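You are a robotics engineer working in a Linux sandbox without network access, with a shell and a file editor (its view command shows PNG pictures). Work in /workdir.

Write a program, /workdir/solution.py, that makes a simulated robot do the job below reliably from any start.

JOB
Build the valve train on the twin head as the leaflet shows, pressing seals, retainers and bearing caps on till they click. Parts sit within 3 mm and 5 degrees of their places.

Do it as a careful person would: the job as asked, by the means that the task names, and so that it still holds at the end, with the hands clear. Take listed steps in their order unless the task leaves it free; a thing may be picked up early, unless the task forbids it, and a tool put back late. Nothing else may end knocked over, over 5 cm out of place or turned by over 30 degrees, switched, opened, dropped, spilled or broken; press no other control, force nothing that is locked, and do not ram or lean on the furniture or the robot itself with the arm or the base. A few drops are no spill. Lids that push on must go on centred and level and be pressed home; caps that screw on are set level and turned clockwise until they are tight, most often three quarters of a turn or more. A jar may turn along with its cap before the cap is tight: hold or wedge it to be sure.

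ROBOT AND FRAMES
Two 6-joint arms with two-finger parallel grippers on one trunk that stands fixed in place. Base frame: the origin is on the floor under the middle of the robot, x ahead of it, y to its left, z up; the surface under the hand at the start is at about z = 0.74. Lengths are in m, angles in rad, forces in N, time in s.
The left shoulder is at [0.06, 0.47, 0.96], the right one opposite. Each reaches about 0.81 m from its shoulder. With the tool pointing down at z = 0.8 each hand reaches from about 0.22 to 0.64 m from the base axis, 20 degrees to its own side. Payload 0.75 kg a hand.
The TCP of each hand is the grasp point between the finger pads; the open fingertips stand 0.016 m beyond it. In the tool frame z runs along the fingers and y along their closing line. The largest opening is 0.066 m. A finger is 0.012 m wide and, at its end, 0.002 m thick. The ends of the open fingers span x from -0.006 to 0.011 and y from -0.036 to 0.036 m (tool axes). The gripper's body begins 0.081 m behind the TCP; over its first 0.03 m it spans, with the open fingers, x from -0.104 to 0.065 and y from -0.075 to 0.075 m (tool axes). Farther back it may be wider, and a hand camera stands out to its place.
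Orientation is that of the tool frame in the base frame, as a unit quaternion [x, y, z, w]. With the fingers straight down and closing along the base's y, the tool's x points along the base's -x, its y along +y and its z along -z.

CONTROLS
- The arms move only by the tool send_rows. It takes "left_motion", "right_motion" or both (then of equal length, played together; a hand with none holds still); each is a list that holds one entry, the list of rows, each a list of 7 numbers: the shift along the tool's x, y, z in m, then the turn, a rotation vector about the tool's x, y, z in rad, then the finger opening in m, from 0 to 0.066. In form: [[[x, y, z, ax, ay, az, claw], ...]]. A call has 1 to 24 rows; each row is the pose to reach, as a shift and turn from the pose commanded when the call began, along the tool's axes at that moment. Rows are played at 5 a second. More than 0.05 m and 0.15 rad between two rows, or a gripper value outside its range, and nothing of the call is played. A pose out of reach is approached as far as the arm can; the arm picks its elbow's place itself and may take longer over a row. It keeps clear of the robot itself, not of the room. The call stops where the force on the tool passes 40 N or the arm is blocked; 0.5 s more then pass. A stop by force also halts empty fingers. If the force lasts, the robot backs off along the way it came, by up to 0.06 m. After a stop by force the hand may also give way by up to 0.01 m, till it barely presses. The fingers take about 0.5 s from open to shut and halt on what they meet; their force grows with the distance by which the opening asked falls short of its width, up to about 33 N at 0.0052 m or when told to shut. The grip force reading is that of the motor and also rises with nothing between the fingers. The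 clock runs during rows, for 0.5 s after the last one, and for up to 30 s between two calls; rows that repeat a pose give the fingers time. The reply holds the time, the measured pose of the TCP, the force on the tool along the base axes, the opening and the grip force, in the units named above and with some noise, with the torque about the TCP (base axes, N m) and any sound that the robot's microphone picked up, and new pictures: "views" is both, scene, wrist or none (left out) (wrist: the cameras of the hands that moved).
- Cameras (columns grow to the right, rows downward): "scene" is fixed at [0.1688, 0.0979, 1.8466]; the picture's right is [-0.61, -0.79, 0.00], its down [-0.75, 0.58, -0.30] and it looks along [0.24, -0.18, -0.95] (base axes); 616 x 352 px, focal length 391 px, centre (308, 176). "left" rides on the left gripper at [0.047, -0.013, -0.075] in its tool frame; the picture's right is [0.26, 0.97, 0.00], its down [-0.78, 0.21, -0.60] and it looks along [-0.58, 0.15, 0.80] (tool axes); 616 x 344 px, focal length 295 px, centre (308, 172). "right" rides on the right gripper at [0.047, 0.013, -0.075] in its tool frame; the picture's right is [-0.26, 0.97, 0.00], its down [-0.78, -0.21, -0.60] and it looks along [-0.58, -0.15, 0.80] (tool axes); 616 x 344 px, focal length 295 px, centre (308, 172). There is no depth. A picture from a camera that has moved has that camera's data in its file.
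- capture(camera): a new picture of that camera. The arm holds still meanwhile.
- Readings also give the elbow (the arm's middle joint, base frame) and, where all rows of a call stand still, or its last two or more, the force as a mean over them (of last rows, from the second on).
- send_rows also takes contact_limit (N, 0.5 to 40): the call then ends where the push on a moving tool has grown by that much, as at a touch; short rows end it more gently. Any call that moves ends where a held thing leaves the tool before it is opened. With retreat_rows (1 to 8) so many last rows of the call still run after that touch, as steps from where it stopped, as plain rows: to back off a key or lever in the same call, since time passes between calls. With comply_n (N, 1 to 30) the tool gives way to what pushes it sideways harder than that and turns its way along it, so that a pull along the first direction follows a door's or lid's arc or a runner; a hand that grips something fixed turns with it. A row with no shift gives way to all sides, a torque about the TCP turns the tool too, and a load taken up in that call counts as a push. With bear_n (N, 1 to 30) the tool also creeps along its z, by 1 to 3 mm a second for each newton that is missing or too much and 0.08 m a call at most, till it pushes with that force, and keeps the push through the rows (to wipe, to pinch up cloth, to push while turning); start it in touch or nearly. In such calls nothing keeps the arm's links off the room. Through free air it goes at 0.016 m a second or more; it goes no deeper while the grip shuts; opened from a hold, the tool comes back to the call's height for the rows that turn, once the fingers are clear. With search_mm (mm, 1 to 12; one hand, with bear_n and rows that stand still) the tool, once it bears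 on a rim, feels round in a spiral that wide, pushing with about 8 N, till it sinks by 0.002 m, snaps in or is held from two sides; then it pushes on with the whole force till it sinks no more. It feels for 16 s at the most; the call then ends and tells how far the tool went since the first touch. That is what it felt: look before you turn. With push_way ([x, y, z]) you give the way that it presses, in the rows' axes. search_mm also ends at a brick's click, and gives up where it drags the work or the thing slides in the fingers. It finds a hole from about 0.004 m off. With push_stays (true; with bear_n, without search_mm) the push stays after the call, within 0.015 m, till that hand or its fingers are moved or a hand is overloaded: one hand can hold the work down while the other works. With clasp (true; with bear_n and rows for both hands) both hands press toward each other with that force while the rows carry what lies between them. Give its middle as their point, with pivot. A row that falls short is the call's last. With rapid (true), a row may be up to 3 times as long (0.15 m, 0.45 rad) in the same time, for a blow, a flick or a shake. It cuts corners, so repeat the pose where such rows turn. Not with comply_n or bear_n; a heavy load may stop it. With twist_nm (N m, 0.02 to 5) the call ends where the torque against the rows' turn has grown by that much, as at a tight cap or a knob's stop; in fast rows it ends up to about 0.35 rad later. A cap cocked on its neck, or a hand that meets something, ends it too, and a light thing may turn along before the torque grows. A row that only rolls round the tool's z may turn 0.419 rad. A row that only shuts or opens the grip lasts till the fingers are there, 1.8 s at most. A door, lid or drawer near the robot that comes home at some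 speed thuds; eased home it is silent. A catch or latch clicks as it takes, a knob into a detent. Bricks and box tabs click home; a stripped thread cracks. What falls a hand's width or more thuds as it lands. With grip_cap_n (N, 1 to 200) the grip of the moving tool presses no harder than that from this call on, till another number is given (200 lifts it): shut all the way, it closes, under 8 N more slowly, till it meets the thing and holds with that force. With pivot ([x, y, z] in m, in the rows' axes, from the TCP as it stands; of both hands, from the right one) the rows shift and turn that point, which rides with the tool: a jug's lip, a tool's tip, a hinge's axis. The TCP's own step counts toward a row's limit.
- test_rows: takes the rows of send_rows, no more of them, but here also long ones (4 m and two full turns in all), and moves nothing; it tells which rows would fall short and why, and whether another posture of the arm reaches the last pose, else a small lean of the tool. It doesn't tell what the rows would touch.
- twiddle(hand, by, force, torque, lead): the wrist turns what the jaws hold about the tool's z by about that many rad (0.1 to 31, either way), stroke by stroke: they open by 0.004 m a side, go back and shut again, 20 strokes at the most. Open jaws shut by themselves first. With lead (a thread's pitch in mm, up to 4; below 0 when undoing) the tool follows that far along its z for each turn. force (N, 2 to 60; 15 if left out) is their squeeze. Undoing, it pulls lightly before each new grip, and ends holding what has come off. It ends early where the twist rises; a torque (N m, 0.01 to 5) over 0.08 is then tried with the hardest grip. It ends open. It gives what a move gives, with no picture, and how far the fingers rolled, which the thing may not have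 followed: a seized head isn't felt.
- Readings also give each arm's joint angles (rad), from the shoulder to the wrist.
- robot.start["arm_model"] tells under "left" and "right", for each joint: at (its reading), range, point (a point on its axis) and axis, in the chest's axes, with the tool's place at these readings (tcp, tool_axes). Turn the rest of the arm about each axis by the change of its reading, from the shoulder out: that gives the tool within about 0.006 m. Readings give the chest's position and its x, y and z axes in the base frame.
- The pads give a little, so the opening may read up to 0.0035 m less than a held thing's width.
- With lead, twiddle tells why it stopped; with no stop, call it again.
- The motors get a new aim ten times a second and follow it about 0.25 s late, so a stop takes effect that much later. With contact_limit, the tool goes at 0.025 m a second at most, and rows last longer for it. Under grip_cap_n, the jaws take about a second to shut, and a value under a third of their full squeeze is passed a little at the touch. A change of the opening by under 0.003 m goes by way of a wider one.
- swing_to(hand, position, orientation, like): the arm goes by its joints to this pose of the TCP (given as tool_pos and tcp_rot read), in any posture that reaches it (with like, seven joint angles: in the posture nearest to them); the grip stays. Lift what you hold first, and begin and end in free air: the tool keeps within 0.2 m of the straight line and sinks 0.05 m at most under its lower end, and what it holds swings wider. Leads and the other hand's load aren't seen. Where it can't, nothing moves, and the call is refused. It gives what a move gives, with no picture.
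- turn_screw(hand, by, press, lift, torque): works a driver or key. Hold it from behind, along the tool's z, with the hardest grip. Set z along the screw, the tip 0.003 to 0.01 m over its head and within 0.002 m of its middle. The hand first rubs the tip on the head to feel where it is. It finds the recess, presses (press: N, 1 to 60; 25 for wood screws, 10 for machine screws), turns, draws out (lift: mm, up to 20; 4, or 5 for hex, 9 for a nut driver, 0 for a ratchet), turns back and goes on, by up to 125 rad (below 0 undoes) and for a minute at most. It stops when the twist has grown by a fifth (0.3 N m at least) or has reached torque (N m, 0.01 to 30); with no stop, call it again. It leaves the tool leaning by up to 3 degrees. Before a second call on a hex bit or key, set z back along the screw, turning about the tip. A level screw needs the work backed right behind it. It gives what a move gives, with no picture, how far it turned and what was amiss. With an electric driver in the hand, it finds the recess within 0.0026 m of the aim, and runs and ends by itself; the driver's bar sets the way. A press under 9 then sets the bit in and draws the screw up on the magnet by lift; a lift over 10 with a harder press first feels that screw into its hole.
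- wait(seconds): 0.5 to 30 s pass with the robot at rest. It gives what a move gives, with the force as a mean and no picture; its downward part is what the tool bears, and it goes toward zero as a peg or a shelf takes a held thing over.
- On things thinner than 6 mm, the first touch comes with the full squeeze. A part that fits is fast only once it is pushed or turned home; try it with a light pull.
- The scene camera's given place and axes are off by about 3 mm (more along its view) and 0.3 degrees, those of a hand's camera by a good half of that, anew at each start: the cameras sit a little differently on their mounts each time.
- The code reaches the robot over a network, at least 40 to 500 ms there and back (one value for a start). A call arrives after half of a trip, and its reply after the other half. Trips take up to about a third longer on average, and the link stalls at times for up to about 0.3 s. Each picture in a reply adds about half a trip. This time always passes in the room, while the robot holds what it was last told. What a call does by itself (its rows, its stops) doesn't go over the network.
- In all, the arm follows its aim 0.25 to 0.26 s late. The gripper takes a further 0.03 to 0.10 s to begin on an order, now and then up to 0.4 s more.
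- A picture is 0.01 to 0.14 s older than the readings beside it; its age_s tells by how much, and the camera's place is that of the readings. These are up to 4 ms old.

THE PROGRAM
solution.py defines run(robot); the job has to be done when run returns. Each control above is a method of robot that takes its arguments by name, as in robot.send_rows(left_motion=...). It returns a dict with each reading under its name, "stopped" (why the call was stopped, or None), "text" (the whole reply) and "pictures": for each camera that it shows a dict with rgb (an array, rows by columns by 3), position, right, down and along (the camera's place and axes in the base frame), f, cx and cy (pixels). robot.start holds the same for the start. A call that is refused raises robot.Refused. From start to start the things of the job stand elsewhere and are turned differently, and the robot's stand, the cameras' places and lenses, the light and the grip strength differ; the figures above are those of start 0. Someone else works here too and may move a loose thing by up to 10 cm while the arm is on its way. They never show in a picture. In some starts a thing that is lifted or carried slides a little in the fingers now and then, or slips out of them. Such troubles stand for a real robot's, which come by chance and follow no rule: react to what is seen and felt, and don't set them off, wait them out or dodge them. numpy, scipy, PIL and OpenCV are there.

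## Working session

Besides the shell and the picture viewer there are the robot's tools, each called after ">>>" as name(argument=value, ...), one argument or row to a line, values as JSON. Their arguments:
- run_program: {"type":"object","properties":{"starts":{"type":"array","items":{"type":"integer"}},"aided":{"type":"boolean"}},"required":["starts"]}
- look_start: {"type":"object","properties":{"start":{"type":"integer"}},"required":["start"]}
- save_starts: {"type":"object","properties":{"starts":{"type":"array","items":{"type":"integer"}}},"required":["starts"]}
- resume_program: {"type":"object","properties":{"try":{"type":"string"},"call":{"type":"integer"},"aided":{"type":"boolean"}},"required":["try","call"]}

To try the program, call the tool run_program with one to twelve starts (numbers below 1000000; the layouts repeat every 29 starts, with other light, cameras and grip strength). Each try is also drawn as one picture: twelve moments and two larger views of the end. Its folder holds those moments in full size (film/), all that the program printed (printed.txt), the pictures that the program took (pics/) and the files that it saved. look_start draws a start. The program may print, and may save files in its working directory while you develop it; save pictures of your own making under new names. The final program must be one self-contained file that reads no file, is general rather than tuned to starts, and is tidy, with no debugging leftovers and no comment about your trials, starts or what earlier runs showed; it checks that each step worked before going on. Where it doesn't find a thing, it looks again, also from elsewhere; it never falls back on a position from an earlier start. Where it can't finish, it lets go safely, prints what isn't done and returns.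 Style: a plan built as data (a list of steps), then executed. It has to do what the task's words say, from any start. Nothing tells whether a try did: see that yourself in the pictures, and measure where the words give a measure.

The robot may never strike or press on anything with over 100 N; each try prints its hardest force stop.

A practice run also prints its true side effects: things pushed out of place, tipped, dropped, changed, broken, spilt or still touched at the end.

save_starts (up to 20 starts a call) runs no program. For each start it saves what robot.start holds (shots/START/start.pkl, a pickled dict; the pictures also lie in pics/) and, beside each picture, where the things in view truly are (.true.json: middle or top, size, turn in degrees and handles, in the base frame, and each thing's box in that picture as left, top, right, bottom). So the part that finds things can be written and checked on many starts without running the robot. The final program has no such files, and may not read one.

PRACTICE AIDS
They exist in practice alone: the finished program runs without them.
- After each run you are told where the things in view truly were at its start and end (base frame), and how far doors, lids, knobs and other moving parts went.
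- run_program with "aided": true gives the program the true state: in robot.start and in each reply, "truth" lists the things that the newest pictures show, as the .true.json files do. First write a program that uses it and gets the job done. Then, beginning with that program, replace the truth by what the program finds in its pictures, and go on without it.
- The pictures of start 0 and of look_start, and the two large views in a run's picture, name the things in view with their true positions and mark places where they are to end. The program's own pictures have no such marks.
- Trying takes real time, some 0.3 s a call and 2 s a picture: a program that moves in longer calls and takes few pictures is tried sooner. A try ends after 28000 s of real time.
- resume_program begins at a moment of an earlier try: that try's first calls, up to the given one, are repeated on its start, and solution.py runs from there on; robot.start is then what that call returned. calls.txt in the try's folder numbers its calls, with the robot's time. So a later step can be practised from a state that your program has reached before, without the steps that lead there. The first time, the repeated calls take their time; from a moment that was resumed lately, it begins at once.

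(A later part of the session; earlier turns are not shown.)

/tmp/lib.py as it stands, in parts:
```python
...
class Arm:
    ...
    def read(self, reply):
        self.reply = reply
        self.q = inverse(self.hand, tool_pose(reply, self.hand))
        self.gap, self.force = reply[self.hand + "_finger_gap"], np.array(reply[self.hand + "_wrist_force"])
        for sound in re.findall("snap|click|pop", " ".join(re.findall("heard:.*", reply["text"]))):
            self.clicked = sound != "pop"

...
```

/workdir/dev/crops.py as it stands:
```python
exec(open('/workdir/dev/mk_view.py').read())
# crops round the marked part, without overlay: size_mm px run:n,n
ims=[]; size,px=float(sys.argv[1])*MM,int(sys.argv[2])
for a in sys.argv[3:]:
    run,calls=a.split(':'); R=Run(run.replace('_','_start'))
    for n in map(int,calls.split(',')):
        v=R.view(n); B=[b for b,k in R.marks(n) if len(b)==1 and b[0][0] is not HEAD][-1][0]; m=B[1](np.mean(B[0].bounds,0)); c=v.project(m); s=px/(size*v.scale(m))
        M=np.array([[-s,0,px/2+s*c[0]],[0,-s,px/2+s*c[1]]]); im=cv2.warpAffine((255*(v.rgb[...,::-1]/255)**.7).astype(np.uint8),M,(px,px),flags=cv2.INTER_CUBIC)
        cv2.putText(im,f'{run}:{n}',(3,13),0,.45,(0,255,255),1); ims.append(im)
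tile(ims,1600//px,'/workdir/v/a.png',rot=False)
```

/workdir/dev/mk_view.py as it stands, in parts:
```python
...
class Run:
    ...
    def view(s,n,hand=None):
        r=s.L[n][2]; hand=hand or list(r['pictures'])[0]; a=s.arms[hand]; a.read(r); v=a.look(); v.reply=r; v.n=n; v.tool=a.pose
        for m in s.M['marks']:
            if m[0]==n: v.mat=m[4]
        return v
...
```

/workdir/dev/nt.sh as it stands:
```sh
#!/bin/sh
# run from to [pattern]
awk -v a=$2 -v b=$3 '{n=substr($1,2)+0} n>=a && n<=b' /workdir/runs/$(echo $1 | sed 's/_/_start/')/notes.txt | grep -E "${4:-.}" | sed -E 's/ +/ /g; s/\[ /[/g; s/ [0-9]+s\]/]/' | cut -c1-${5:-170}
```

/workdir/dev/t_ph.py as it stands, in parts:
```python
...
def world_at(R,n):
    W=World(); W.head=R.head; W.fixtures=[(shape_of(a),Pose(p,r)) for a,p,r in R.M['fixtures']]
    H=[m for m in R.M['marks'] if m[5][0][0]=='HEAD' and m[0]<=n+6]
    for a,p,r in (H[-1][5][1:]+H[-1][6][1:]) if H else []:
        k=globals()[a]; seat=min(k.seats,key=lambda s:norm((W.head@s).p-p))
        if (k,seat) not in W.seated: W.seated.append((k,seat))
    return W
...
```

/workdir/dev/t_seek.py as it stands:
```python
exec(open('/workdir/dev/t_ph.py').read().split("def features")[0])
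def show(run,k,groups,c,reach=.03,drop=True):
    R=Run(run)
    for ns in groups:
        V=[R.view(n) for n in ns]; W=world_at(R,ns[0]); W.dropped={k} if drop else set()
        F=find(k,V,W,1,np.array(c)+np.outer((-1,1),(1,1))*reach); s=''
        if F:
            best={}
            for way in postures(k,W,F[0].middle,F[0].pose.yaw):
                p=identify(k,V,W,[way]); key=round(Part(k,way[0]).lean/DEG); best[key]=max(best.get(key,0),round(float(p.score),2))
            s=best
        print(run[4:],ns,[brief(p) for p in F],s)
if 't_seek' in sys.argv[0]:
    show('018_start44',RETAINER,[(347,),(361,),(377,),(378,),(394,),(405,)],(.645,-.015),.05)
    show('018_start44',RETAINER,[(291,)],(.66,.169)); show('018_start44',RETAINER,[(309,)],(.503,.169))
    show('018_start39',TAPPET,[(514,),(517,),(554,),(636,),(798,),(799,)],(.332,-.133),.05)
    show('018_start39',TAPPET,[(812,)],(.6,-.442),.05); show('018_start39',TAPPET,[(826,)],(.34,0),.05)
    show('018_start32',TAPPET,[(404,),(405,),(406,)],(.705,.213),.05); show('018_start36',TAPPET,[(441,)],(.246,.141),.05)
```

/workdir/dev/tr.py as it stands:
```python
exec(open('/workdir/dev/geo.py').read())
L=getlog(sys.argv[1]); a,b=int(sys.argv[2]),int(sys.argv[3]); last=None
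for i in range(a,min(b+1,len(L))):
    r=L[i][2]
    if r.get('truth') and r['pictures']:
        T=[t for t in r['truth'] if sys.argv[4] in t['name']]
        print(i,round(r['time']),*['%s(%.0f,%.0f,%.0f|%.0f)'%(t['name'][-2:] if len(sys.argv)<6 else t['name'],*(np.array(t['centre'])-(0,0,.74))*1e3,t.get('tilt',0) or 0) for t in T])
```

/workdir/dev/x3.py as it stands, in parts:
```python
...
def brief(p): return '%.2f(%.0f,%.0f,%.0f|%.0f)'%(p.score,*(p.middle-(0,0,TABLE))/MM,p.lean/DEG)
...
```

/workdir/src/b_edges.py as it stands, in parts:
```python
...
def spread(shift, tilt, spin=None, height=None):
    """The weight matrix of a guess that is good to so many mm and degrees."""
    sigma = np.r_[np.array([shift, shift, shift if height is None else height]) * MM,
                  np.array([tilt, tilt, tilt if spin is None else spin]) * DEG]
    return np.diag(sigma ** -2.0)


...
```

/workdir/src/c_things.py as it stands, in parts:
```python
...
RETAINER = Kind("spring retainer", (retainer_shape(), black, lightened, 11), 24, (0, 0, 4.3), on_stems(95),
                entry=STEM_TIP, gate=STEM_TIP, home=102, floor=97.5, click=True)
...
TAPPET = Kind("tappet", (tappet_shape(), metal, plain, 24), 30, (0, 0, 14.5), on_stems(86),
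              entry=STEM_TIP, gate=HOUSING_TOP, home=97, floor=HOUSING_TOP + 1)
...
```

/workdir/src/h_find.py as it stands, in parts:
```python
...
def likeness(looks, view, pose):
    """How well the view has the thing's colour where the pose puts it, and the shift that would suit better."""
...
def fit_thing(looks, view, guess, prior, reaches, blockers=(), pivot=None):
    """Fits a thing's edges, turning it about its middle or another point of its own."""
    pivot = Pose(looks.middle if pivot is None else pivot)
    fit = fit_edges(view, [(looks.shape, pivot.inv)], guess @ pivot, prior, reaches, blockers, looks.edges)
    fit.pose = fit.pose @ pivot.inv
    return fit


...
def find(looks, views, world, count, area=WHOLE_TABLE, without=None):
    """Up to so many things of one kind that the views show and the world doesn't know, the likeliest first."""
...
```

```bash
cd /workdir && cat src/e_space.py
```

```text
# ---------------------------------------------------------------- room for the hand, and ways to grip

PAD = np.array([3.5 * MM, 0, TIP - 4 * MM])


def finger_points():
    """Points on a finger's skin, y counted outward from its half of the opening."""
    points = []
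    for back in (0, 3, 6, 10, 14, 19, 25, 32, 40, 50, 62, 74):
        far, near = -1.4 - 0.36 * back, 8.35 + 0.2 * back + min(max(back - 45, 0) * 0.6, 9)
        inner, outer = 0.1 * back, min(2 + 0.44 * back, 30)
        points += [(x, y, 16.3 - back) for x in np.linspace(far, near, 3 + back // 20) for y in (inner, outer)]
    return np.array(points)


FINGER = finger_points()
# The gripper's rail, its edges, the mount behind it and the wrist as balls: x, y, z and radius in the tool frame.
BODY = MM * np.array([(0, y, -96, 15) for y in range(-60, 61, 20)]
                     + [(x, y, -86, 5) for x in (-13, 13) for y in range(-70, 71, 14)]
                     + [(x, y, -100, 5) for x in (-13, 17) for y in (-70, 70)]
                     + [(-45, 0, -118, 20), (-86, 0, -116, 25), (0, 0, -135, 36), (0, 0, -185, 40)]
                     + [(x, y, -103 + 0.45 * (x + 82), 6) for x in (-97, -68) for y in (-15, 15)])
CAMERA = {"left": MM * np.array([(53, -14, -84, 12), (33, -12, -87, 6)]),
          "right": MM * np.array([(53, 14, -84, 12), (33, 12, -87, 6)])}
NO_WAY = math.inf
UPRIGHT = 55 * DEG
# The burden up to which a shoulder lifts a large part with ease.
LIFTABLE = 0.485
HEADINGS = np.arange(16) * math.pi / 8


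def both_fingers(gap):
    return np.vstack([on_finger(FINGER, side, gap) for side in (1, -1)]) * MM


def clearance(points, radii, bodies):
    """The least room between the bodies and each set of balls (sets, balls, 3)."""
    flat = points.reshape(-1, 3)
    room = np.full(len(flat), 0.06)
    radii = np.broadcast_to(radii, points.shape[:2]).ravel()
    for shape, pose in bodies:
        local, (low, high) = pose.inv(flat), shape.bounds
        near = np.maximum(low - local, local - high).max(1) < radii + 0.03
        if near.any():
            room[near] = np.minimum(room[near], shape.distance(local[near]) - radii[near])
    return room.reshape(points.shape[:2]).min(1)


def body_room(arm, tools, bodies):
    body = np.vstack([BODY, CAMERA[arm.hand]])
    balls = np.array([tool(body[:, :3]) for tool in tools])
    return np.minimum(clearance(balls, body[:, 3], bodies), (balls[..., 2] - body[:, 3]).min(1) - TABLE - 3 * MM)


def finger_room(tools, gap, bodies):
    fingers = both_fingers(gap)
    points = np.array([tool(fingers) for tool in tools])
    return np.minimum(clearance(points, 0, bodies), 3 * (points[..., 2].min(1) - TABLE) + 10 * MM)


def crowding(room, least, ample):
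    """A cost that is nothing with ample room and endless with less than the least."""
    return np.where(room < least, NO_WAY, 3 * np.clip((ample - room) / (ample - least), 0, 1) ** 2)


def strain(arm, tool):
    """How awkward a pose is for the arm."""
    q = arm.joints_for(tool)
    if (q < LOWEST).any() or (q > HIGHEST).any():
        return NO_WAY
    excess = np.array([(0.85 - q[2]) / 0.3, (0.6 - q[4]) / 0.3, (q[2] - 2.4) / 0.3, (q[4] - 1.85) / 0.25,
                       (abs(q[3]) - 1) / 0.8, (abs(q[5]) - 2.2) / 0.6])
    return (np.maximum(excess, 0) ** 2).sum() + 0.3 * abs(q[3]) + 0.15 * abs(q[5])


def burden(arm, tool):
    """The lever on which the shoulder bears the arm and a heavy part."""
    wrist, tip = (norm((tool(point) - SHOULDERS[arm.hand])[:2]) for point in (-WRIST * EZ, PAD))
    return 0.62 * wrist + 0.38 * tip


def reach_costs(arm, tools, gap, bodies, rise=0.05, cramped=False):
    """What it costs to have the tool at each pose, and to come down to it from so far above."""
    margin = -1 * MM if cramped else 1 * MM
    costs = np.array([strain(arm, tool) for tool in tools])
    usable = [i for i in np.flatnonzero(costs < NO_WAY) if strain(arm, tools[i].shifted(rise * EZ)) < NO_WAY]
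    result = np.full(len(tools), NO_WAY)
    if usable:
        chosen = [tools[i] for i in usable]
        result[usable] = (costs[usable] + crowding(finger_room(chosen, gap, bodies), margin, 7 * MM)
                          + crowding(body_room(arm, chosen, bodies), 2 * margin + 3 * MM, 20 * MM))
    return result


def lowest_tip(tool):
    """The lower of the fingertips' two corners, in the tool's frame."""
    return min(np.array([FAR_TIP, NEAR_TIP]) * MM, key=lambda corner: tool(corner)[2])


def over_table(tool, gap, floor=TABLE):
    """The tool's pose, raised as far as its fingertips need to clear the floor."""
    lowest = tool(lowest_tip(tool))[2] - abs(tool.r[2, 1]) * (gap / 2 + 2 * MM)
    return tool.shifted(max(floor + 1 * MM - lowest, 0) * EZ)


class Grip:
    """How a part is held: the fingers lean by tilt toward an azimuth of the part's frame.

    In a cramped place they open less, and may come at a slant to the side; the part lines up as they close.
    """

    def __init__(self, kind, azimuth, tilt, slant=0.0, cramped=False):
        self.azimuth, self.tilt, self.cramped = azimuth, wrap(tilt), cramped
        self.width = kind.width(azimuth)
        self.opening = min(self.width + (9 if cramped else 14) * MM, OPEN)
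        self.parting = min(self.width + 6 * MM, OPEN)
        tool = Pose(r=leaning(azimuth, tilt)) @ Pose(-PAD)
        upright = abs(self.tilt) < UPRIGHT
        self.tool = tool.shifted(kind.tips - tool(lowest_tip(tool))[2] * EZ if upright else kind.middle)
        slanted = self.tool.nudged(np.r_[0, 0, 0, about_z(azimuth) @ EX * slant], self.tool(PAD))
        self.approach = slanted.shifted(-abs(slant) * self.width / 4 * EZ * upright)

    def grasp(self, pose):
        """The tool's pose for taking a part that has this pose."""
        return over_table(pose @ self.approach, self.opening)


class Move:
    """One carry of a part by one arm, to a seat or (seat None) to a spot on the table."""

    def __init__(self, cost=NO_WAY, arm=None, part=None, grip=None, source=None, target=None, seat=None):
        self.cost, self.arm, self.part, self.grip = cost, arm, part, grip
        self.source, self.target, self.seat = source, target, seat


def by_cost(moves):
    return min(moves, key=lambda move: move.cost, default=Move())


def resting(kind, x, y, heading, lean=0.0, floor=TABLE):
    """The pose of a part with its middle over (x, y) that just touches the floor."""
    r = about_z(heading) @ about_y(lean)
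    half = kind.size / 2
    return Pose(np.array([x, y, floor + abs(r[2, 2]) * half[2] + abs(r[2, 0]) * half[0]]) - r @ kind.middle, r)


class Planner:
    """Chooses arms, grips and stops on the table for the world as it stands."""

    TILTS = np.array([-37, -25, -12, 4, 13, 20, 26, 32, 40, 48]) * DEG
    DETOUR = 7.0

    def __init__(self, arms, world):
        self.arms, self.world = arms, world
        self.known = {}

    def cheapest(self, arm, poses, grip, gap, bodies):
        """Of the poses of a part so gripped, the easiest for the arm. Shuns what has failed before."""
        if norm((poses[0].p - SHOULDERS[arm.hand])[:2]) > 0.80:
            return NO_WAY, None
        tools = [grip.grasp(pose) for pose in poses]
        costs = reach_costs(arm, tools, gap, bodies, cramped=grip.cramped)
        for failed in self.world.failed_grips:
            if norm(failed(PAD) - tools[0](PAD)) < 0.02:
                costs += [4 * math.exp(-(norm(tool.step_from(failed)[3:]) / (25 * DEG)) ** 2) for tool in tools]
        return costs.min(), poses[costs.argmin()]

    def grips(self, part, cramped):
        """The grips that suit the way a part lies, each with the poses of the part that it may start from."""
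        kind = part.kind
        spins = np.arange(72) * 5 * DEG if cramped and kind.round else kind.spins
        spun = [part.pose @ level(0, 0, 0, spin) for spin in spins]
        sides = (0,) if kind.round else [a * DEG for a in kind.widths if a < 180 or len(kind.spins) == 1]
        if part.lean < UPRIGHT:
            ways = [(side, tilt, spun) for side in sides for tilt in self.TILTS[not cramped:]]
        elif part.lean > 150 * DEG:
            ways = [(side, math.pi + tilt * DEG, spun) for side in sides for tilt in (-40, -32, 35, 45, 52)]
        else:
            ways = []
            for pose, side in itertools.product([part.pose] + [part.pose @ END_FOR_END] * (kind is SPRING), (1, -1)):
                axis = pose.r[:, 2]
                lean = side * angle_between(axis, EZ)
                source = Pose(pose.p, about_z(math.atan2(side * axis[1], side * axis[0])) @ about_y(lean))
                ways += [(0, lean + tilt * DEG, [source]) for tilt in (-42, -35, -27, -12, 4, 18, 32, 40, 47)]
        slants = np.array([-20, -14, -7, 0, 7, 14, 20]) * DEG if cramped and not kind.large else [0]
        return [(Grip(kind, side, tilt, slant, cramped), poses) for side, tilt, poses in ways for slant in slants]

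    def pickups(self, part, original=None, cramped=False):
        bodies = self.world.obstacles(without=original or part)
        moves, aloft = [], Pose((0, 0, 2))
        for arm, (grip, poses) in itertools.product(self.arms, self.grips(part, cramped)):
            if body_room(arm, [aloft @ grip.tool], [(part.kind.shape, aloft)])[0] > 5 * MM:
                cost, source = self.cheapest(arm, poses, grip, grip.opening, bodies)
                if cost < NO_WAY:
                    tool = grip.grasp(source)
                    cost += 4 * abs(tool.r[2, 1]) + 30 * max(burden(arm, tool) - LIFTABLE, 0) * part.kind.large
                    moves.append(Move(cost, arm, part, grip, source))
        return moves

    def seating(self, pickup, seat):
        arm, grip, kind = pickup.arm, pickup.grip, pickup.part.kind
        if not 0 <= grip.tilt < UPRIGHT or grip.azimuth % math.pi:
            return Move()
        key = (arm, seat, grip.azimuth, grip.tilt)
            poses = [self.world.head @ seat @ level(0, 0, 0, spin) for spin in kind.spins]
            short = max(kind.floor + 2 * MM - kind.tips[2], 0) * EZ
            cost, pose = self.cheapest(arm, [pose.shifted(short) for pose in poses], grip, grip.parting,
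                                       self.world.obstacles(without=pickup.part))
            self.known[key] = cost, pose and pose.shifted(-short)
        cost, target = self.known[key]
        cost += pickup.cost + (grip.tilt / (22 * DEG)) ** 4
        return Move(cost, arm, pickup.part, grip, pickup.source, target, seat)

    def onward(self, part, original, seats):
        """What it would still cost to seat a part from where it is to be put down."""
        pickups = self.pickups(part, original)
        if part.lean < UPRIGHT:
            return by_cost(self.seating(pickup, seat) for pickup in pickups for seat in seats).cost
        return 20 + min((p.cost for p in pickups if abs(p.grip.tilt) < UPRIGHT), default=NO_WAY)

    @staticmethod
    def setdown(grip):
        """The lean at which a part so held can be let go, and the lean at which it then comes to rest."""
        rest = 0 if abs(grip.tilt) < 66 * DEG else math.copysign(math.pi / 2, grip.tilt)
        return grip.tilt - np.clip(grip.tilt - rest, -42 * DEG, 48 * DEG), rest

    def staging(self, part, seats, away_from=None):
        """The best carry to a free spot on the table from which the part is nearer to being seated."""
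        kind, best = part.kind, Move()
        bodies = self.world.obstacles(without=part)
        pickups = self.pickups(part) or self.pickups(part, cramped=True)
        pickups = sorted(pickups, key=lambda move: move.cost + 2 * min(abs(move.grip.tilt), 1.4) ** 2)[:5]
        spots, onward = self.world.free_spots(part, away_from), {}
        for (rank, (x, y, headings)), pickup in itertools.product(enumerate(spots), pickups):
            if rank >= 9 and best.cost < self.DETOUR + 2:
                break
            lean, rest = self.setdown(pickup.grip)
            poses = [resting(kind, x, y, heading, lean) for heading in headings]
            tools = [over_table(pose @ pickup.grip.tool, 0) for pose in poses]
            costs = pickup.cost + reach_costs(pickup.arm, tools, pickup.grip.opening, bodies)
            costs += 20 * abs(lean - rest) + abs(pickup.grip.tilt - lean)
            for i in np.argsort(costs)[:1 if kind.round and not rest else 6]:
                if costs[i] + (20 if rest else 0) < best.cost:
                    key = (x, y, rest, headings[i] if rest or not kind.round else 0)
                    if key not in onward:
                        onward[key] = self.onward(Part(kind, resting(kind, x, y, key[3], rest)), part, seats) if seats else 0
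                    if costs[i] + onward[key] < best.cost:
                        best = Move(costs[i] + onward[key], pickup.arm, part, pickup.grip, pickup.source, poses[i])
        return best

    def clearing(self, part, seats):
        """A carry that takes the nearest neighbour out of a part's way, if it is its neighbours that hinder."""
        def gap(other):
            return other.kind.shape.distance(other.pose.inv(part.middle[None]))[0]

        neighbours = sorted((other for other in self.world.parts if other is not part and gap(other) < 0.1), key=gap)
        cleared = copy.copy(self.world)
        cleared.parts = [other for other in cleared.parts if other not in neighbours]
        if neighbours and Planner(self.arms, cleared).easiest([part], seats).cost < NO_WAY:
            for other in neighbours:
                move = self.staging(other, [], away_from=part)
                if move.cost < NO_WAY:
                    return move
        return Move()

    def rescue(self, kind):
        """A carry that fetches a part from where it would be walled in once the seats of this kind are filled."""
        world, later = self.world, copy.copy(self.world)
        later.parts = []
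        later.seated = world.seated + [(kind, seat) for seat in world.free_seats(kind)]
        for part in world.parts:
            if HEAD.distance(world.head.inv(part.middle[None]))[0] < 0.1 and not Planner(self.arms, later).pickups(part):
                seats = world.free_seats(part.kind)
                move = self.easiest([part], seats) if part.kind is kind else self.staging(part, seats)
                if move.cost < NO_WAY:
                    return move
        return Move()

    def easiest(self, parts, seats):
        """Shares the parts out over the seats, and returns the easiest carry that this calls for."""
        table = [[by_cost(self.seating(pickup, seat) for pickup in pickups) for seat in seats]
                 for pickups in map(self.pickups, parts)]
        costs = np.array([[min(move.cost, self.DETOUR) - 3 * self.world.belief(part) for move in row] for part, row in zip(parts, table)])
        for i, j in sorted(zip(*linear_sum_assignment(costs)), key=lambda pair: costs[pair]):
            move = table[i][j]
            if move.cost >= self.DETOUR:
                staged = self.staging(parts[i], [seats[j]])
                move = staged if staged.cost + 3 < move.cost else move
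            if move.cost < NO_WAY:
                return move
        return Move()

    def next_move(self, kind):
        parts, seats = self.world.loose(kind), self.world.free_seats(kind)
        for way in (lambda: self.rescue(kind), lambda: self.easiest(parts, seats),
                    lambda: by_cost(self.clearing(part, seats) for part in parts)):
            move = way()
            if move.cost < NO_WAY:
                return move
        return None
```

View /workdir/v/a.png

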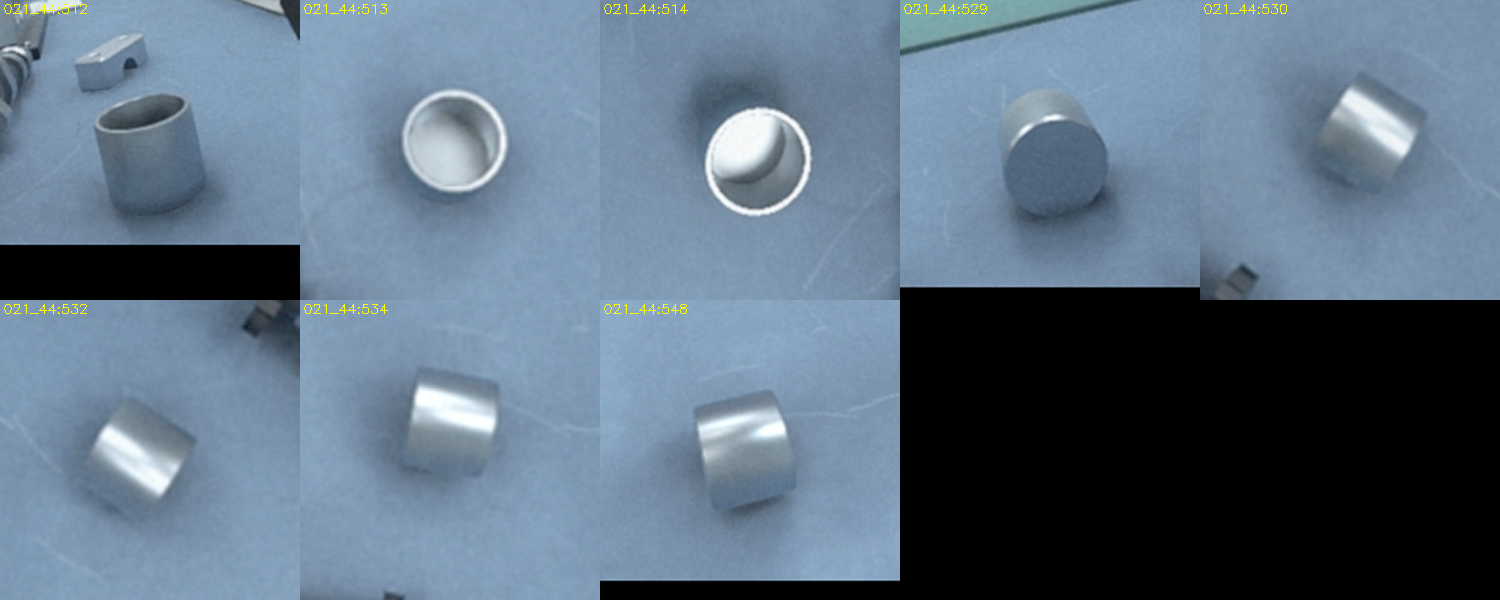

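```bash
cd /workdir && export OMP_NUM_THREADS=1; grep -n "stock tappet\|== tappet\|ASTRAY\|MISHAP" runs/021_start44/notes.txt | head -30; python dev/tr.py 021_start44 0 3 tappet x | head; python - <<'E'
exec(open('/workdir/dev/t_seek.py').read().split("if 't_seek'")[0])
show('021_start44',TAPPET,[(529,),(530,),(532,),(534,),(530,532),(548,)],(.582,-.412),.05)
show('021_start44',TAPPET,[(512,),(513,),(514,)],(.58,-.376),.05)
E
grep -c "|17[0-9])\||180)" runs/0[12][0189]_start*/notes.txt | grep -v ":0"
```

```text
9:[14 33s] stock tappet 0.84(491,495,12|0) 0.79(355,-37,11|1) 0.69(286,141,12|0) 0.64(579,434,15|12)
332:[306 499s] ASTRAY it has slipped out of the fingers
375:[358 596s] ASTRAY it is not where it was seen
389:[376 650s] stock tappet 0.82(490,496,12|1) 0.74(285,143,12|1) 0.61(581,435,15|16) 0.59(579,-376,11|179)
466:[450 806s] == tappet left cost 1.43 tilt 4.0 0.74(285,143,12|1) to [-63.   0.  86.]
491:[471 840s] == tappet left cost 1.78 tilt 13.0 0.82(490,496,12|1) to [-21.   0.  86.]
516:[491 872s] == tappet left cost 2.74 tilt 20.0 0.61(581,435,15|16) to [21.  0. 86.]
540:[510 902s] == tappet right cost 22.1 tilt -128.0 0.59(579,-376,11|179) to [ 34.  -42.3  75.5]
544:[512 913s] ASTRAY it is not where it was seen
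547:[513 918s] == tappet right cost 22.95 tilt 140.0 0.98(581,-376,9|178) to [ 58.  -41.7  75.6]
557:[527 946s] == tappet right cost 3.4 tilt -43.0 1.11(580,-405,15|90) to [ 37.  -16.5  74. ]
560:[529 958s] ASTRAY it is not where it was seen
574:[547 1011s] stock tappet 0.28(581,-414,12|0)
575:[547 1011s] == tappet right cost 1.49 tilt 4.0 0.28(581,-414,12|0) to [63.  0. 86.]
578:[548 1026s] ASTRAY it is not where it was seen
592:[566 1077s] stock tappet 0.18(576,-409,11|0)
593:[566 1077s] == tappet right cost 1.63 tilt 4.0 0.18(576,-409,11|0) to [63.  0. 86.]
596:[567 1092s] ASTRAY it is not where it was seen
610:[585 1146s] stock tappet 0.24(574,-410,13|4)
611:[585 1146s] == tappet right cost 2.03 tilt 4.0 0.24(574,-410,13|4) to [63.  0. 86.]
614:[586 1160s] ASTRAY it is not where it was seen
628:[604 1214s] stock tappet 0.21(576,-411,12|0)
629:[604 1214s] == tappet right cost 1.8 tilt 4.0 0.21(576,-411,12|0) to [63.  0. 86.]
632:[605 1232s] ASTRAY it is not where it was seen
0 0 bucket tappet(585,430,15|13) bucket tappet(285,141,12|0) bucket tappet(496,492,12|0) bucket tappet(357,-39,12|0)
3 4 bucket tappet(585,430,15|13) bucket tappet(285,141,12|0) bucket tappet(496,492,12|0) bucket tappet(357,-39,12|0)
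start44 (529,) ['0.32(582,-413,16|91)'] {0: 0.07, 90: 0.3, 180: 0.04}
start44 (530,) ['0.31(576,-411,15|89)'] {0: 0.2, 90: 0.32, 180: 0.16}
start44 (532,) ['0.26(589,-413,14|101)'] {0: 0.12, 90: 0.23, 180: 0.09}
start44 (534,) ['0.27(576,-412,14|88)'] {0: 0.13, 90: 0.27, 180: 0.13}
start44 (530, 532) ['0.24(575,-411,14|89)'] {0: 0.16, 90: 0.25, 180: 0.13}
start44 (548,) ['0.26(576,-410,14|92)'] {0: 0.18, 90: 0.25, 180: 0.09}
start44 (512,) ['0.28(579,-373,12|178)'] {0: 0.19, 90: 0.12, 180: 0.27}
start44 (513,) ['0.91(581,-376,10|180)'] {0: 0.47, 90: 0.33, 180: 0.9}
start44 (514,) ['0.99(578,-374,9|179)'] {0: 0.37, 90: 0.28, 180: 0.99}
runs/018_start11/notes.txt:5
runs/018_start32/notes.txt:4
runs/018_start39/notes.txt:4
runs/018_start44/notes.txt:9
runs/020_start20/notes.txt:6
runs/021_start20/notes.txt:3
runs/021_start34/notes.txt:3
runs/021_start44/notes.txt:10
```

```bash
cd /workdir && export OMP_NUM_THREADS=1; dev/nt.sh 021_44 296 376 '==|ASTRAY|MISHAP|spot|hold|shut|stock tap' 200 | head -50; python dev/tr.py 021_start44 296 380 tappet x | cut -c1-200 | head -20; grep -n "class Fit" -A32 src/b_edges.py; grep -n "^def metal" -B2 -A8 src/b_edges.py; grep -n "^def find_edges" -A28 src/b_edges.py
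```

```text
[296] == spring retainer right cost 0.65 tilt 4.0 0.77(325,15,6|0) to [63. 0. 95.]
[298] spot 0.77(325,15,6|0) -> 0.77(323,17,5|1)
[302] shut 22.7 [-0.6 -0.5 -0.6]
[306] ASTRAY it has slipped out of the fingers
[308] spot 0.77(322,16,6|0) -> 0.60(354,-8,5|180)
[310] spot 0.77(322,16,6|0) -> 0.63(354,-8,5|180)
[310] == spring retainer left cost 6.58 tilt 26.0 0.53(502,170,7|31) to [21. 0. 95.]
[312] spot 0.53(502,170,7|31) -> 0.62(502,167,8|28)
[319] shut 23.0 [-0.2 -0.2 1.9]
[321] hold 0.93 123.2 [-1. 0.3 0.4 -0.1 -2.6 0. ]
[322] hold 0.89 116.89 [0. -0. -0. 0. 0. -0.]
[341] == spring retainer right cost 24.89 tilt 140.0 0.63(354,-8,5|180) to [58. -40. 75.2]
[343] spot 0.63(354,-8,5|180) -> 0.70(352,-7,8|175)
[350] shut 23.2 [-3. 0.2 -0.6]
[352] hold 0.7 112.64 [-1.8 -0.4 2.3 0.6 4.4 0.5]
[357] == spring retainer right cost 2.42 tilt 48.0 0.70(580,-405,12|90) to [58. -40.5 74. ]
[358] spot 0.70(580,-405,12|90) -> 0.25(576,-401,8|89)
[358] ASTRAY it is not where it was seen
[359] spot 0.70(580,-405,12|90) -> 0.29(578,-400,11|90)
[361] spot 0.70(580,-405,12|90) -> 0.33(576,-400,11|91)
[363] spot 0.70(580,-405,12|90) -> 0.34(577,-398,13|103)
[376] stock tappet 0.82(490,496,12|1) 0.74(285,143,12|1) 0.61(581,435,15|16) 0.59(579,-376,11|179)
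[376] == spring retainer right cost 0.67 tilt 13.0 0.18(468,-48,118|3) to [63. 0. 95.]
298 489 bucket tappet(585,430,15|14) bucket tappet(285,141,12|0) bucket tappet(496,492,12|0) bucket tappet(357,-39,12|0)
299 490 bucket tappet(585,430,15|14) bucket tappet(285,141,12|0) bucket tappet(496,492,12|0) bucket tappet(357,-39,12|0)
308 502 bucket tappet(585,430,15|14) bucket tappet(285,141,12|0) bucket tappet(496,492,12|0) bucket tappet(357,-39,12|0)
310 510 bucket tappet(585,430,15|14) bucket tappet(285,141,12|0) bucket tappet(496,492,12|0) bucket tappet(357,-39,12|0)
312 520 bucket tappet(585,430,15|14) bucket tappet(285,141,12|0) bucket tappet(496,492,12|0) bucket tappet(357,-39,12|0)
313 522 bucket tappet(585,430,15|14) bucket tappet(285,141,12|0) bucket tappet(496,492,12|0) bucket tappet(357,-39,12|0)
321 534 bucket tappet(585,430,15|14) bucket tappet(285,141,12|0) bucket tappet(496,492,12|0) bucket tappet(357,-39,12|0)
322 535 bucket tappet(585,430,15|14) bucket tappet(285,141,12|0) bucket tappet(496,492,12|0) bucket tappet(357,-39,12|0)
343 566 bucket tappet(585,430,15|14) bucket tappet(285,141,12|0) bucket tappet(496,492,12|0) bucket tappet(357,-39,12|0)
344 568 bucket tappet(585,430,15|14) bucket tappet(285,141,12|0) bucket tappet(496,492,12|0) bucket tappet(357,-39,12|0)
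352 582 bucket tappet(585,430,15|14) bucket tappet(285,141,12|0) bucket tappet(496,492,12|0) bucket tappet(581,-406,97|82)
358 596 bucket tappet(585,430,15|14) bucket tappet(285,141,12|0) bucket tappet(496,492,12|0) bucket tappet(579,-378,12|180)
359 602 bucket tappet(585,430,15|14) bucket tappet(285,141,12|0) bucket tappet(496,492,12|0) bucket tappet(579,-378,12|180)
361 609 bucket tappet(585,430,15|14) bucket tappet(285,141,12|0) bucket tappet(496,492,12|0) bucket tappet(579,-378,12|180)
363 617 bucket tappet(585,430,15|14) bucket tappet(285,141,12|0) bucket tappet(496,492,12|0) bucket tappet(579,-378,12|180)
365 622 bucket tappet(585,430,15|14) bucket tappet(285,141,12|0) bucket tappet(496,492,12|0) bucket tappet(579,-378,12|180)
366 624 bucket tappet(585,430,15|14) bucket tappet(285,141,12|0) bucket tappet(496,492,12|0) bucket tappet(579,-378,12|180)
367 629 bucket tappet(585,430,15|14) bucket tappet(285,141,12|0) bucket tappet(496,492,12|0) bucket tappet(579,-378,12|180)
368 631 bucket tappet(585,430,15|14) bucket tappet(285,141,12|0) bucket tappet(496,492,12|0) bucket tappet(579,-378,12|180)
369 634 bucket tappet(585,430,15|14) bucket tappet(285,141,12|0) bucket tappet(496,492,12|0) bucket tappet(579,-378,12|180)
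338:class Fit:
339-    """Where a thing's edges fit best, and how sure that is. share: the part of them that was found, count: how many
340-    points that is, evenness: the geometric mean of the shares on all its sides."""
341-
342-    def __init__(self, pose, hits=(), sides=np.zeros(0, int), weight=np.zeros((6, 6))):
343-        self.pose, self.weight, self.roll = pose, weight, 0.0
344-        self.count = float(np.sum(hits))
345-        self.share = self.count / max(len(hits), 1)
346-        shares = (np.bincount(sides, hits, 8) + 0.4 * self.share) / (np.bincount(sides, minlength=8) + 1)
347-        self.evenness = float(np.prod(shares) ** (1 / 8))
348-
349-
350-def fit_edges(view, shapes, guess, prior, reaches, blockers=(), paint=plain):
351-    """Moves a rigid group of shapes (shape, pose in the group) till its edges lie on the view's edges."""
352-    pose = guess
353-    for reach in reaches:
354-        points, pixels, normals = visible_edges(view, [(shape, pose @ within) for shape, within in shapes], blockers)
355-        if len(points) < 6:
356-            return Fit(pose)
357-        offsets, strengths = find_edges(view, pixels, normals, reach, paint, view.scale(pose.p))
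358-        rows = edge_jacobian(view, points, normals, pose.p)
359-        drift, step = pose.step_from(guess), np.zeros(6)
360-        for scale in np.geomspace(0.7 * reach, max(0.5, 0.15 * reach), 6):
361-            miss = offsets - (rows @ step)[:, None]
362-            votes = strengths * np.exp(-0.5 * (miss / scale) ** 2)
363-            votes /= (votes.sum(1, keepdims=True) + 0.15) * max(scale, 0.8) ** 2
364-            weight = rows.T @ (rows * votes.sum(1)[:, None])
365-            step += np.linalg.solve(weight + prior, rows.T @ (votes * miss).sum(1) - prior @ (drift + step))
366-        pose = pose.nudged(step)
367-    hits = (np.minimum(2 * strengths, 1) * np.exp(-0.5 * ((offsets - (rows @ step)[:, None]) / 0.8) ** 2)).max(1)
368-    sides = np.floor(np.arctan2(*(pixels - view.project(pose.p)).T) * 4 / math.pi).astype(int) % 8
369-    return Fit(pose, hits, sides, weight)
203-
204-
205:def metal(tone, scale):
206-    return grey(tone, scale) * ramp(tone[..., 1], 75, 105)
207-
208-
209-def white(tone, scale):
210-    return grey(tone, scale) * ramp(tone[..., 1], 140, 180)
211-
212-
213-def brass(tone, scale):
288:def find_edges(view, pixels, normals, reach, paint, scale, keep=3):
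289-    """The few strongest edges along each normal: their offsets (px) and strengths (0 to 1)."""
290-    strength, valid = edge_profiles(view, pixels, normals, reach + 1, paint, scale)
291-    before, here, after = strength[:, :-2], strength[:, 1:-1], strength[:, 2:]
292-    peaks = np.where((here >= before) & (here > after) & valid[:, 1:-1] & (here > 2.5), here, 0)
293-    offsets = np.arange(-reach, reach + 1) + 0.5 * (after - before) / np.maximum(2 * here - before - after, 1e-3)
294-    best = np.argsort(-peaks, 1)[:, :keep]
295-    peaks = np.take_along_axis(peaks, best, 1)
296-    weights = np.minimum(peaks / 12, 1) * np.sqrt(peaks / (peaks[:, :1] + 1e-6))
297-    return np.where(peaks > 0, np.take_along_axis(offsets, best, 1), 99), weights
298-
299-
300-def visible_edges(view, bodies, blockers=()):
301-    """The edge points of the bodies (shape, pose) that the view shows, with their normals in it."""
302-    eye = view.pose.p
303-    points, tangents = [], []
304-    for shape, pose in bodies:
305-        p, t = shape.outline(pose.inv(eye))
306-        points.append(pose(p))
307-        tangents.append(t @ pose.r.T)
308-    points, tangents = np.vstack(points), np.vstack(tangents)
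309-    keep = view.shows(points, 3)
310-    points, tangents = points[keep], tangents[keep]
311-    for group, grow in ((bodies, -0.35 * MM), (blockers, 1.2 * MM)):
312-        keep = ~hidden(points, eye, group, grow)
313-        points, tangents = points[keep], tangents[keep]
314-    pixels = view.project(points)
315-    ahead = view.project(points + 0.1 * MM * tangents) - pixels
316-    normals = unit(ahead)[:, ::-1] * (1, -1)
```

```bash
cd /workdir && export OMP_NUM_THREADS=1; for r in runs/01[89]_start* runs/02[01]_start*; do grep -h "spot.*|\(8[0-9]\|9[0-9]\)) *->\|spot.*-> .*|\(8[0-9]\|9[0-9]\))" $r/notes.txt >/dev/null && { echo "--- $r"; awk '/==/{k=$4" "$5} /spot/ && /\|(8[0-9]|9[0-9])\)/{ if (k !~ /valve/ && k !~ /stem/) print k, $0}' $r/notes.txt | cut -c1-120 | head -12; }; done | grep -B1 "spot" | grep -v "^--$" | head -70; dev/nt.sh 021_44 376 450 '==|ASTRAY|MISHAP|spot|stock spring' 200 | head -30
```

```text
--- runs/018_start32
tappet right [476 873s] spot 0.64(465,-71,109|9) -> 0.43(567,-198,15|90)
tappet right [477 879s] spot 0.64(465,-71,109|9) -> 0.43(567,-198,15|90)
tappet right [478 887s] spot 0.43(567,-198,15|90) -> 0.00(567,-198,15|90)
tappet right [479 892s] spot 0.43(567,-198,15|90) -> 0.23(511,-145,77|92)
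tappet right [481 900s] spot 0.43(567,-198,15|90) -> 0.25(505,-124,134|85)
tappet right [482 906s] spot 0.43(567,-198,15|90) -> 0.25(505,-124,134|85)
tappet left [508 989s] spot 0.90(535,420,15|90) -> 0.52(535,406,13|88)
--- runs/018_start39
tappet right [812 1823s] spot 0.88(595,-450,15|90) -> 0.41(600,-442,13|88)
--- runs/018_start44
spring retainer [305 478s] spot 0.60(472,-24,68|0) -> 0.16(527,-92,24|87)
spring retainer [306 484s] spot 0.60(472,-24,68|0) -> 0.16(527,-92,24|87)
spring retainer [308 492s] spot 0.60(472,-24,68|0) -> 0.16(527,-92,24|87)
spring retainer [377 698s] spot 0.42(641,-32,12|92) -> 0.34(642,-26,8|77)
spring retainer [378 701s] spot 0.42(641,-32,12|92) -> 0.45(642,-30,11|91)
spring retainer [379 702s] spot 0.42(641,-32,12|92) -> 0.45(642,-30,11|90)
spring retainer [380 705s] spot 0.42(641,-32,12|92) -> 0.46(642,-30,11|90)
--- runs/020_start20
tappet left [520 910s] spot 0.43(505,450,15|90) -> 0.62(494,439,15|88)
tappet left [522 919s] spot 0.62(494,439,15|88) -> 0.42(494,441,16|87)
--- runs/021_start34
tappet left [477 958s] spot 0.58(370,375,15|90) -> 0.46(371,381,15|88)
--- runs/021_start44
spring retainer [358 596s] spot 0.70(580,-405,12|90) -> 0.25(576,-401,8|89)
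spring retainer [359 602s] spot 0.70(580,-405,12|90) -> 0.29(578,-400,11|90)
spring retainer [361 609s] spot 0.70(580,-405,12|90) -> 0.33(576,-400,11|91)
spring retainer [363 617s] spot 0.70(580,-405,12|90) -> 0.34(577,-398,13|103)
spring retainer [378 679s] spot 0.18(468,-48,118|3) -> 0.19(526,49,24|91)
spring retainer [379 685s] spot 0.18(468,-48,118|3) -> 0.19(526,49,24|91)
spring retainer [383 704s] spot 0.29(579,-402,11|88) -> 0.37(577,-396,11|92)
tappet right [529 958s] spot 1.11(580,-405,15|90) -> 0.34(582,-412,16|91)
tappet right [530 963s] spot 1.11(580,-405,15|90) -> 0.17(576,-409,12|0)
tappet right [532 970s] spot 1.11(580,-405,15|90) -> 0.17(575,-409,12|0)
tappet right [534 977s] spot 1.11(580,-405,15|90) -> 0.16(574,-414,12|0)
[376] stock spring retainer 0.29(579,-402,11|88) 0.18(468,-48,118|3)
[376] == spring retainer right cost 0.67 tilt 13.0 0.18(468,-48,118|3) to [63. 0. 95.]
[378] spot 0.18(468,-48,118|3) -> 0.19(526,49,24|91)
[379] spot 0.18(468,-48,118|3) -> 0.19(526,49,24|91)
[381] spot 0.18(468,-48,118|3) -> 0.02(478,-54,118|3)
[381] == spring retainer right cost 2.2 tilt -40.69 0.29(579,-402,11|88) to [37. -16.5 74. ]
[383] spot 0.29(579,-402,11|88) -> 0.37(577,-396,11|92)
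[396] == spring retainer right cost 0.65 tilt 4.0 0.37(370,-165,6|0) to [63. 0. 95.]
[397] spot 0.37(370,-165,6|0) -> 0.78(371,-161,4|1)
[423] == cam housing right cost 1.73 tilt 20.0 0.67(358,-351,24|1) to [0. 0. 81.5]
[424] spot 0.67(358,-351,24|1) -> 0.89(358,-351,24|0)
[450] == tappet left cost 1.43 tilt 4.0 0.74(285,143,12|1) to [-63. 0. 86.]grep: runs/019_start35/notes.txt: No such file or directory
```

```bash
cd /workdir && export OMP_NUM_THREADS=1; python dev/crops.py 60 260 021_44:358,359,361,363,383,384 018_44:377,378,379 018_32:476,508 020_20:520 && cp v/a.png v/b.png; python - <<'E'
exec(open('/workdir/dev/t_seek.py').read().split("if 't_seek'")[0])
def feat(run,k,ns,c):
    R=Run(run)
    for n in ns:
        v=R.view(n); W=world_at(R,n); W.dropped={k}
        F=find(k,[v],W,1,np.array(c)+np.outer((-1,1),(1,1))*.04)
        if not F: print(run,n,'none'); continue
        p=F[0]; fit=fit_thing(k,v,p.pose,spread(1,1),[2])
        print(run,n,brief(p),'share %.2f even %.2f count %d colour %.2f'%(fit.share,fit.evenness,fit.count,likeness(k,v,fit.pose)[0]))
feat('021_start44',RETAINER,[358,359,361,363,383,384],(.577,-.4))
feat('018_start44',RETAINER,[377,378,379],(.642,-.03))
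feat('021_start44',TAPPET,[529,530,532,534,548],(.58,-.41))
feat('018_start32',TAPPET,[476,477],(.567,-.198));feat('018_start32',TAPPET,[508],(.535,.406)); feat('020_start20',TAPPET,[520,522],(.494,.44)); feat('021_start34',TAPPET,[477],(.371,.381))
E
```

```text
021_start44 358 0.24(576,-401,8|86) share 0.49 even 0.42 count 57 colour 0.39
021_start44 359 0.29(578,-400,11|90) share 0.55 even 0.46 count 36 colour 0.44
021_start44 361 0.32(576,-400,11|91) share 0.55 even 0.48 count 37 colour 0.49
021_start44 363 0.31(578,-401,11|88) share 0.51 even 0.51 count 28 colour 0.51
021_start44 383 0.24(577,-401,11|85) share 0.58 even 0.56 count 96 colour 0.22
021_start44 384 0.15(587,-349,6|179) share 0.31 even 0.28 count 40 colour 0.28
018_start44 377 0.55(651,-20,3|179) share 0.76 even 0.72 count 99 colour 0.58
018_start44 378 0.57(648,-23,4|180) share 0.74 even 0.70 count 71 colour 0.68
018_start44 379 0.59(648,-22,4|180) share 0.76 even 0.69 count 77 colour 0.70
021_start44 529 0.32(582,-413,16|91) share 0.67 even 0.61 count 82 colour 0.23
021_start44 530 0.34(575,-411,15|93) share 0.52 even 0.41 count 35 colour 0.51
021_start44 532 0.29(584,-410,15|93) share 0.43 even 0.37 count 35 colour 0.59
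021_start44 534 0.27(576,-412,14|88) share 0.51 even 0.40 count 33 colour 0.55
021_start44 548 0.25(576,-410,14|92) share 0.55 even 0.35 count 52 colour 0.50
018_start32 476 0.42(567,-198,15|90) share 0.51 even 0.46 count 32 colour 0.90
018_start32 477 none
018_start32 508 0.52(535,406,13|88) share 0.66 even 0.62 count 81 colour 0.61
020_start20 520 0.60(494,439,15|88) share 0.79 even 0.74 count 94 colour 0.58
020_start20 522 0.26(496,438,15|89) share 0.49 even 0.48 count 89 colour 0.28
021_start34 477 0.46(371,381,15|88) share 0.67 even 0.58 count 84 colour 0.54
```

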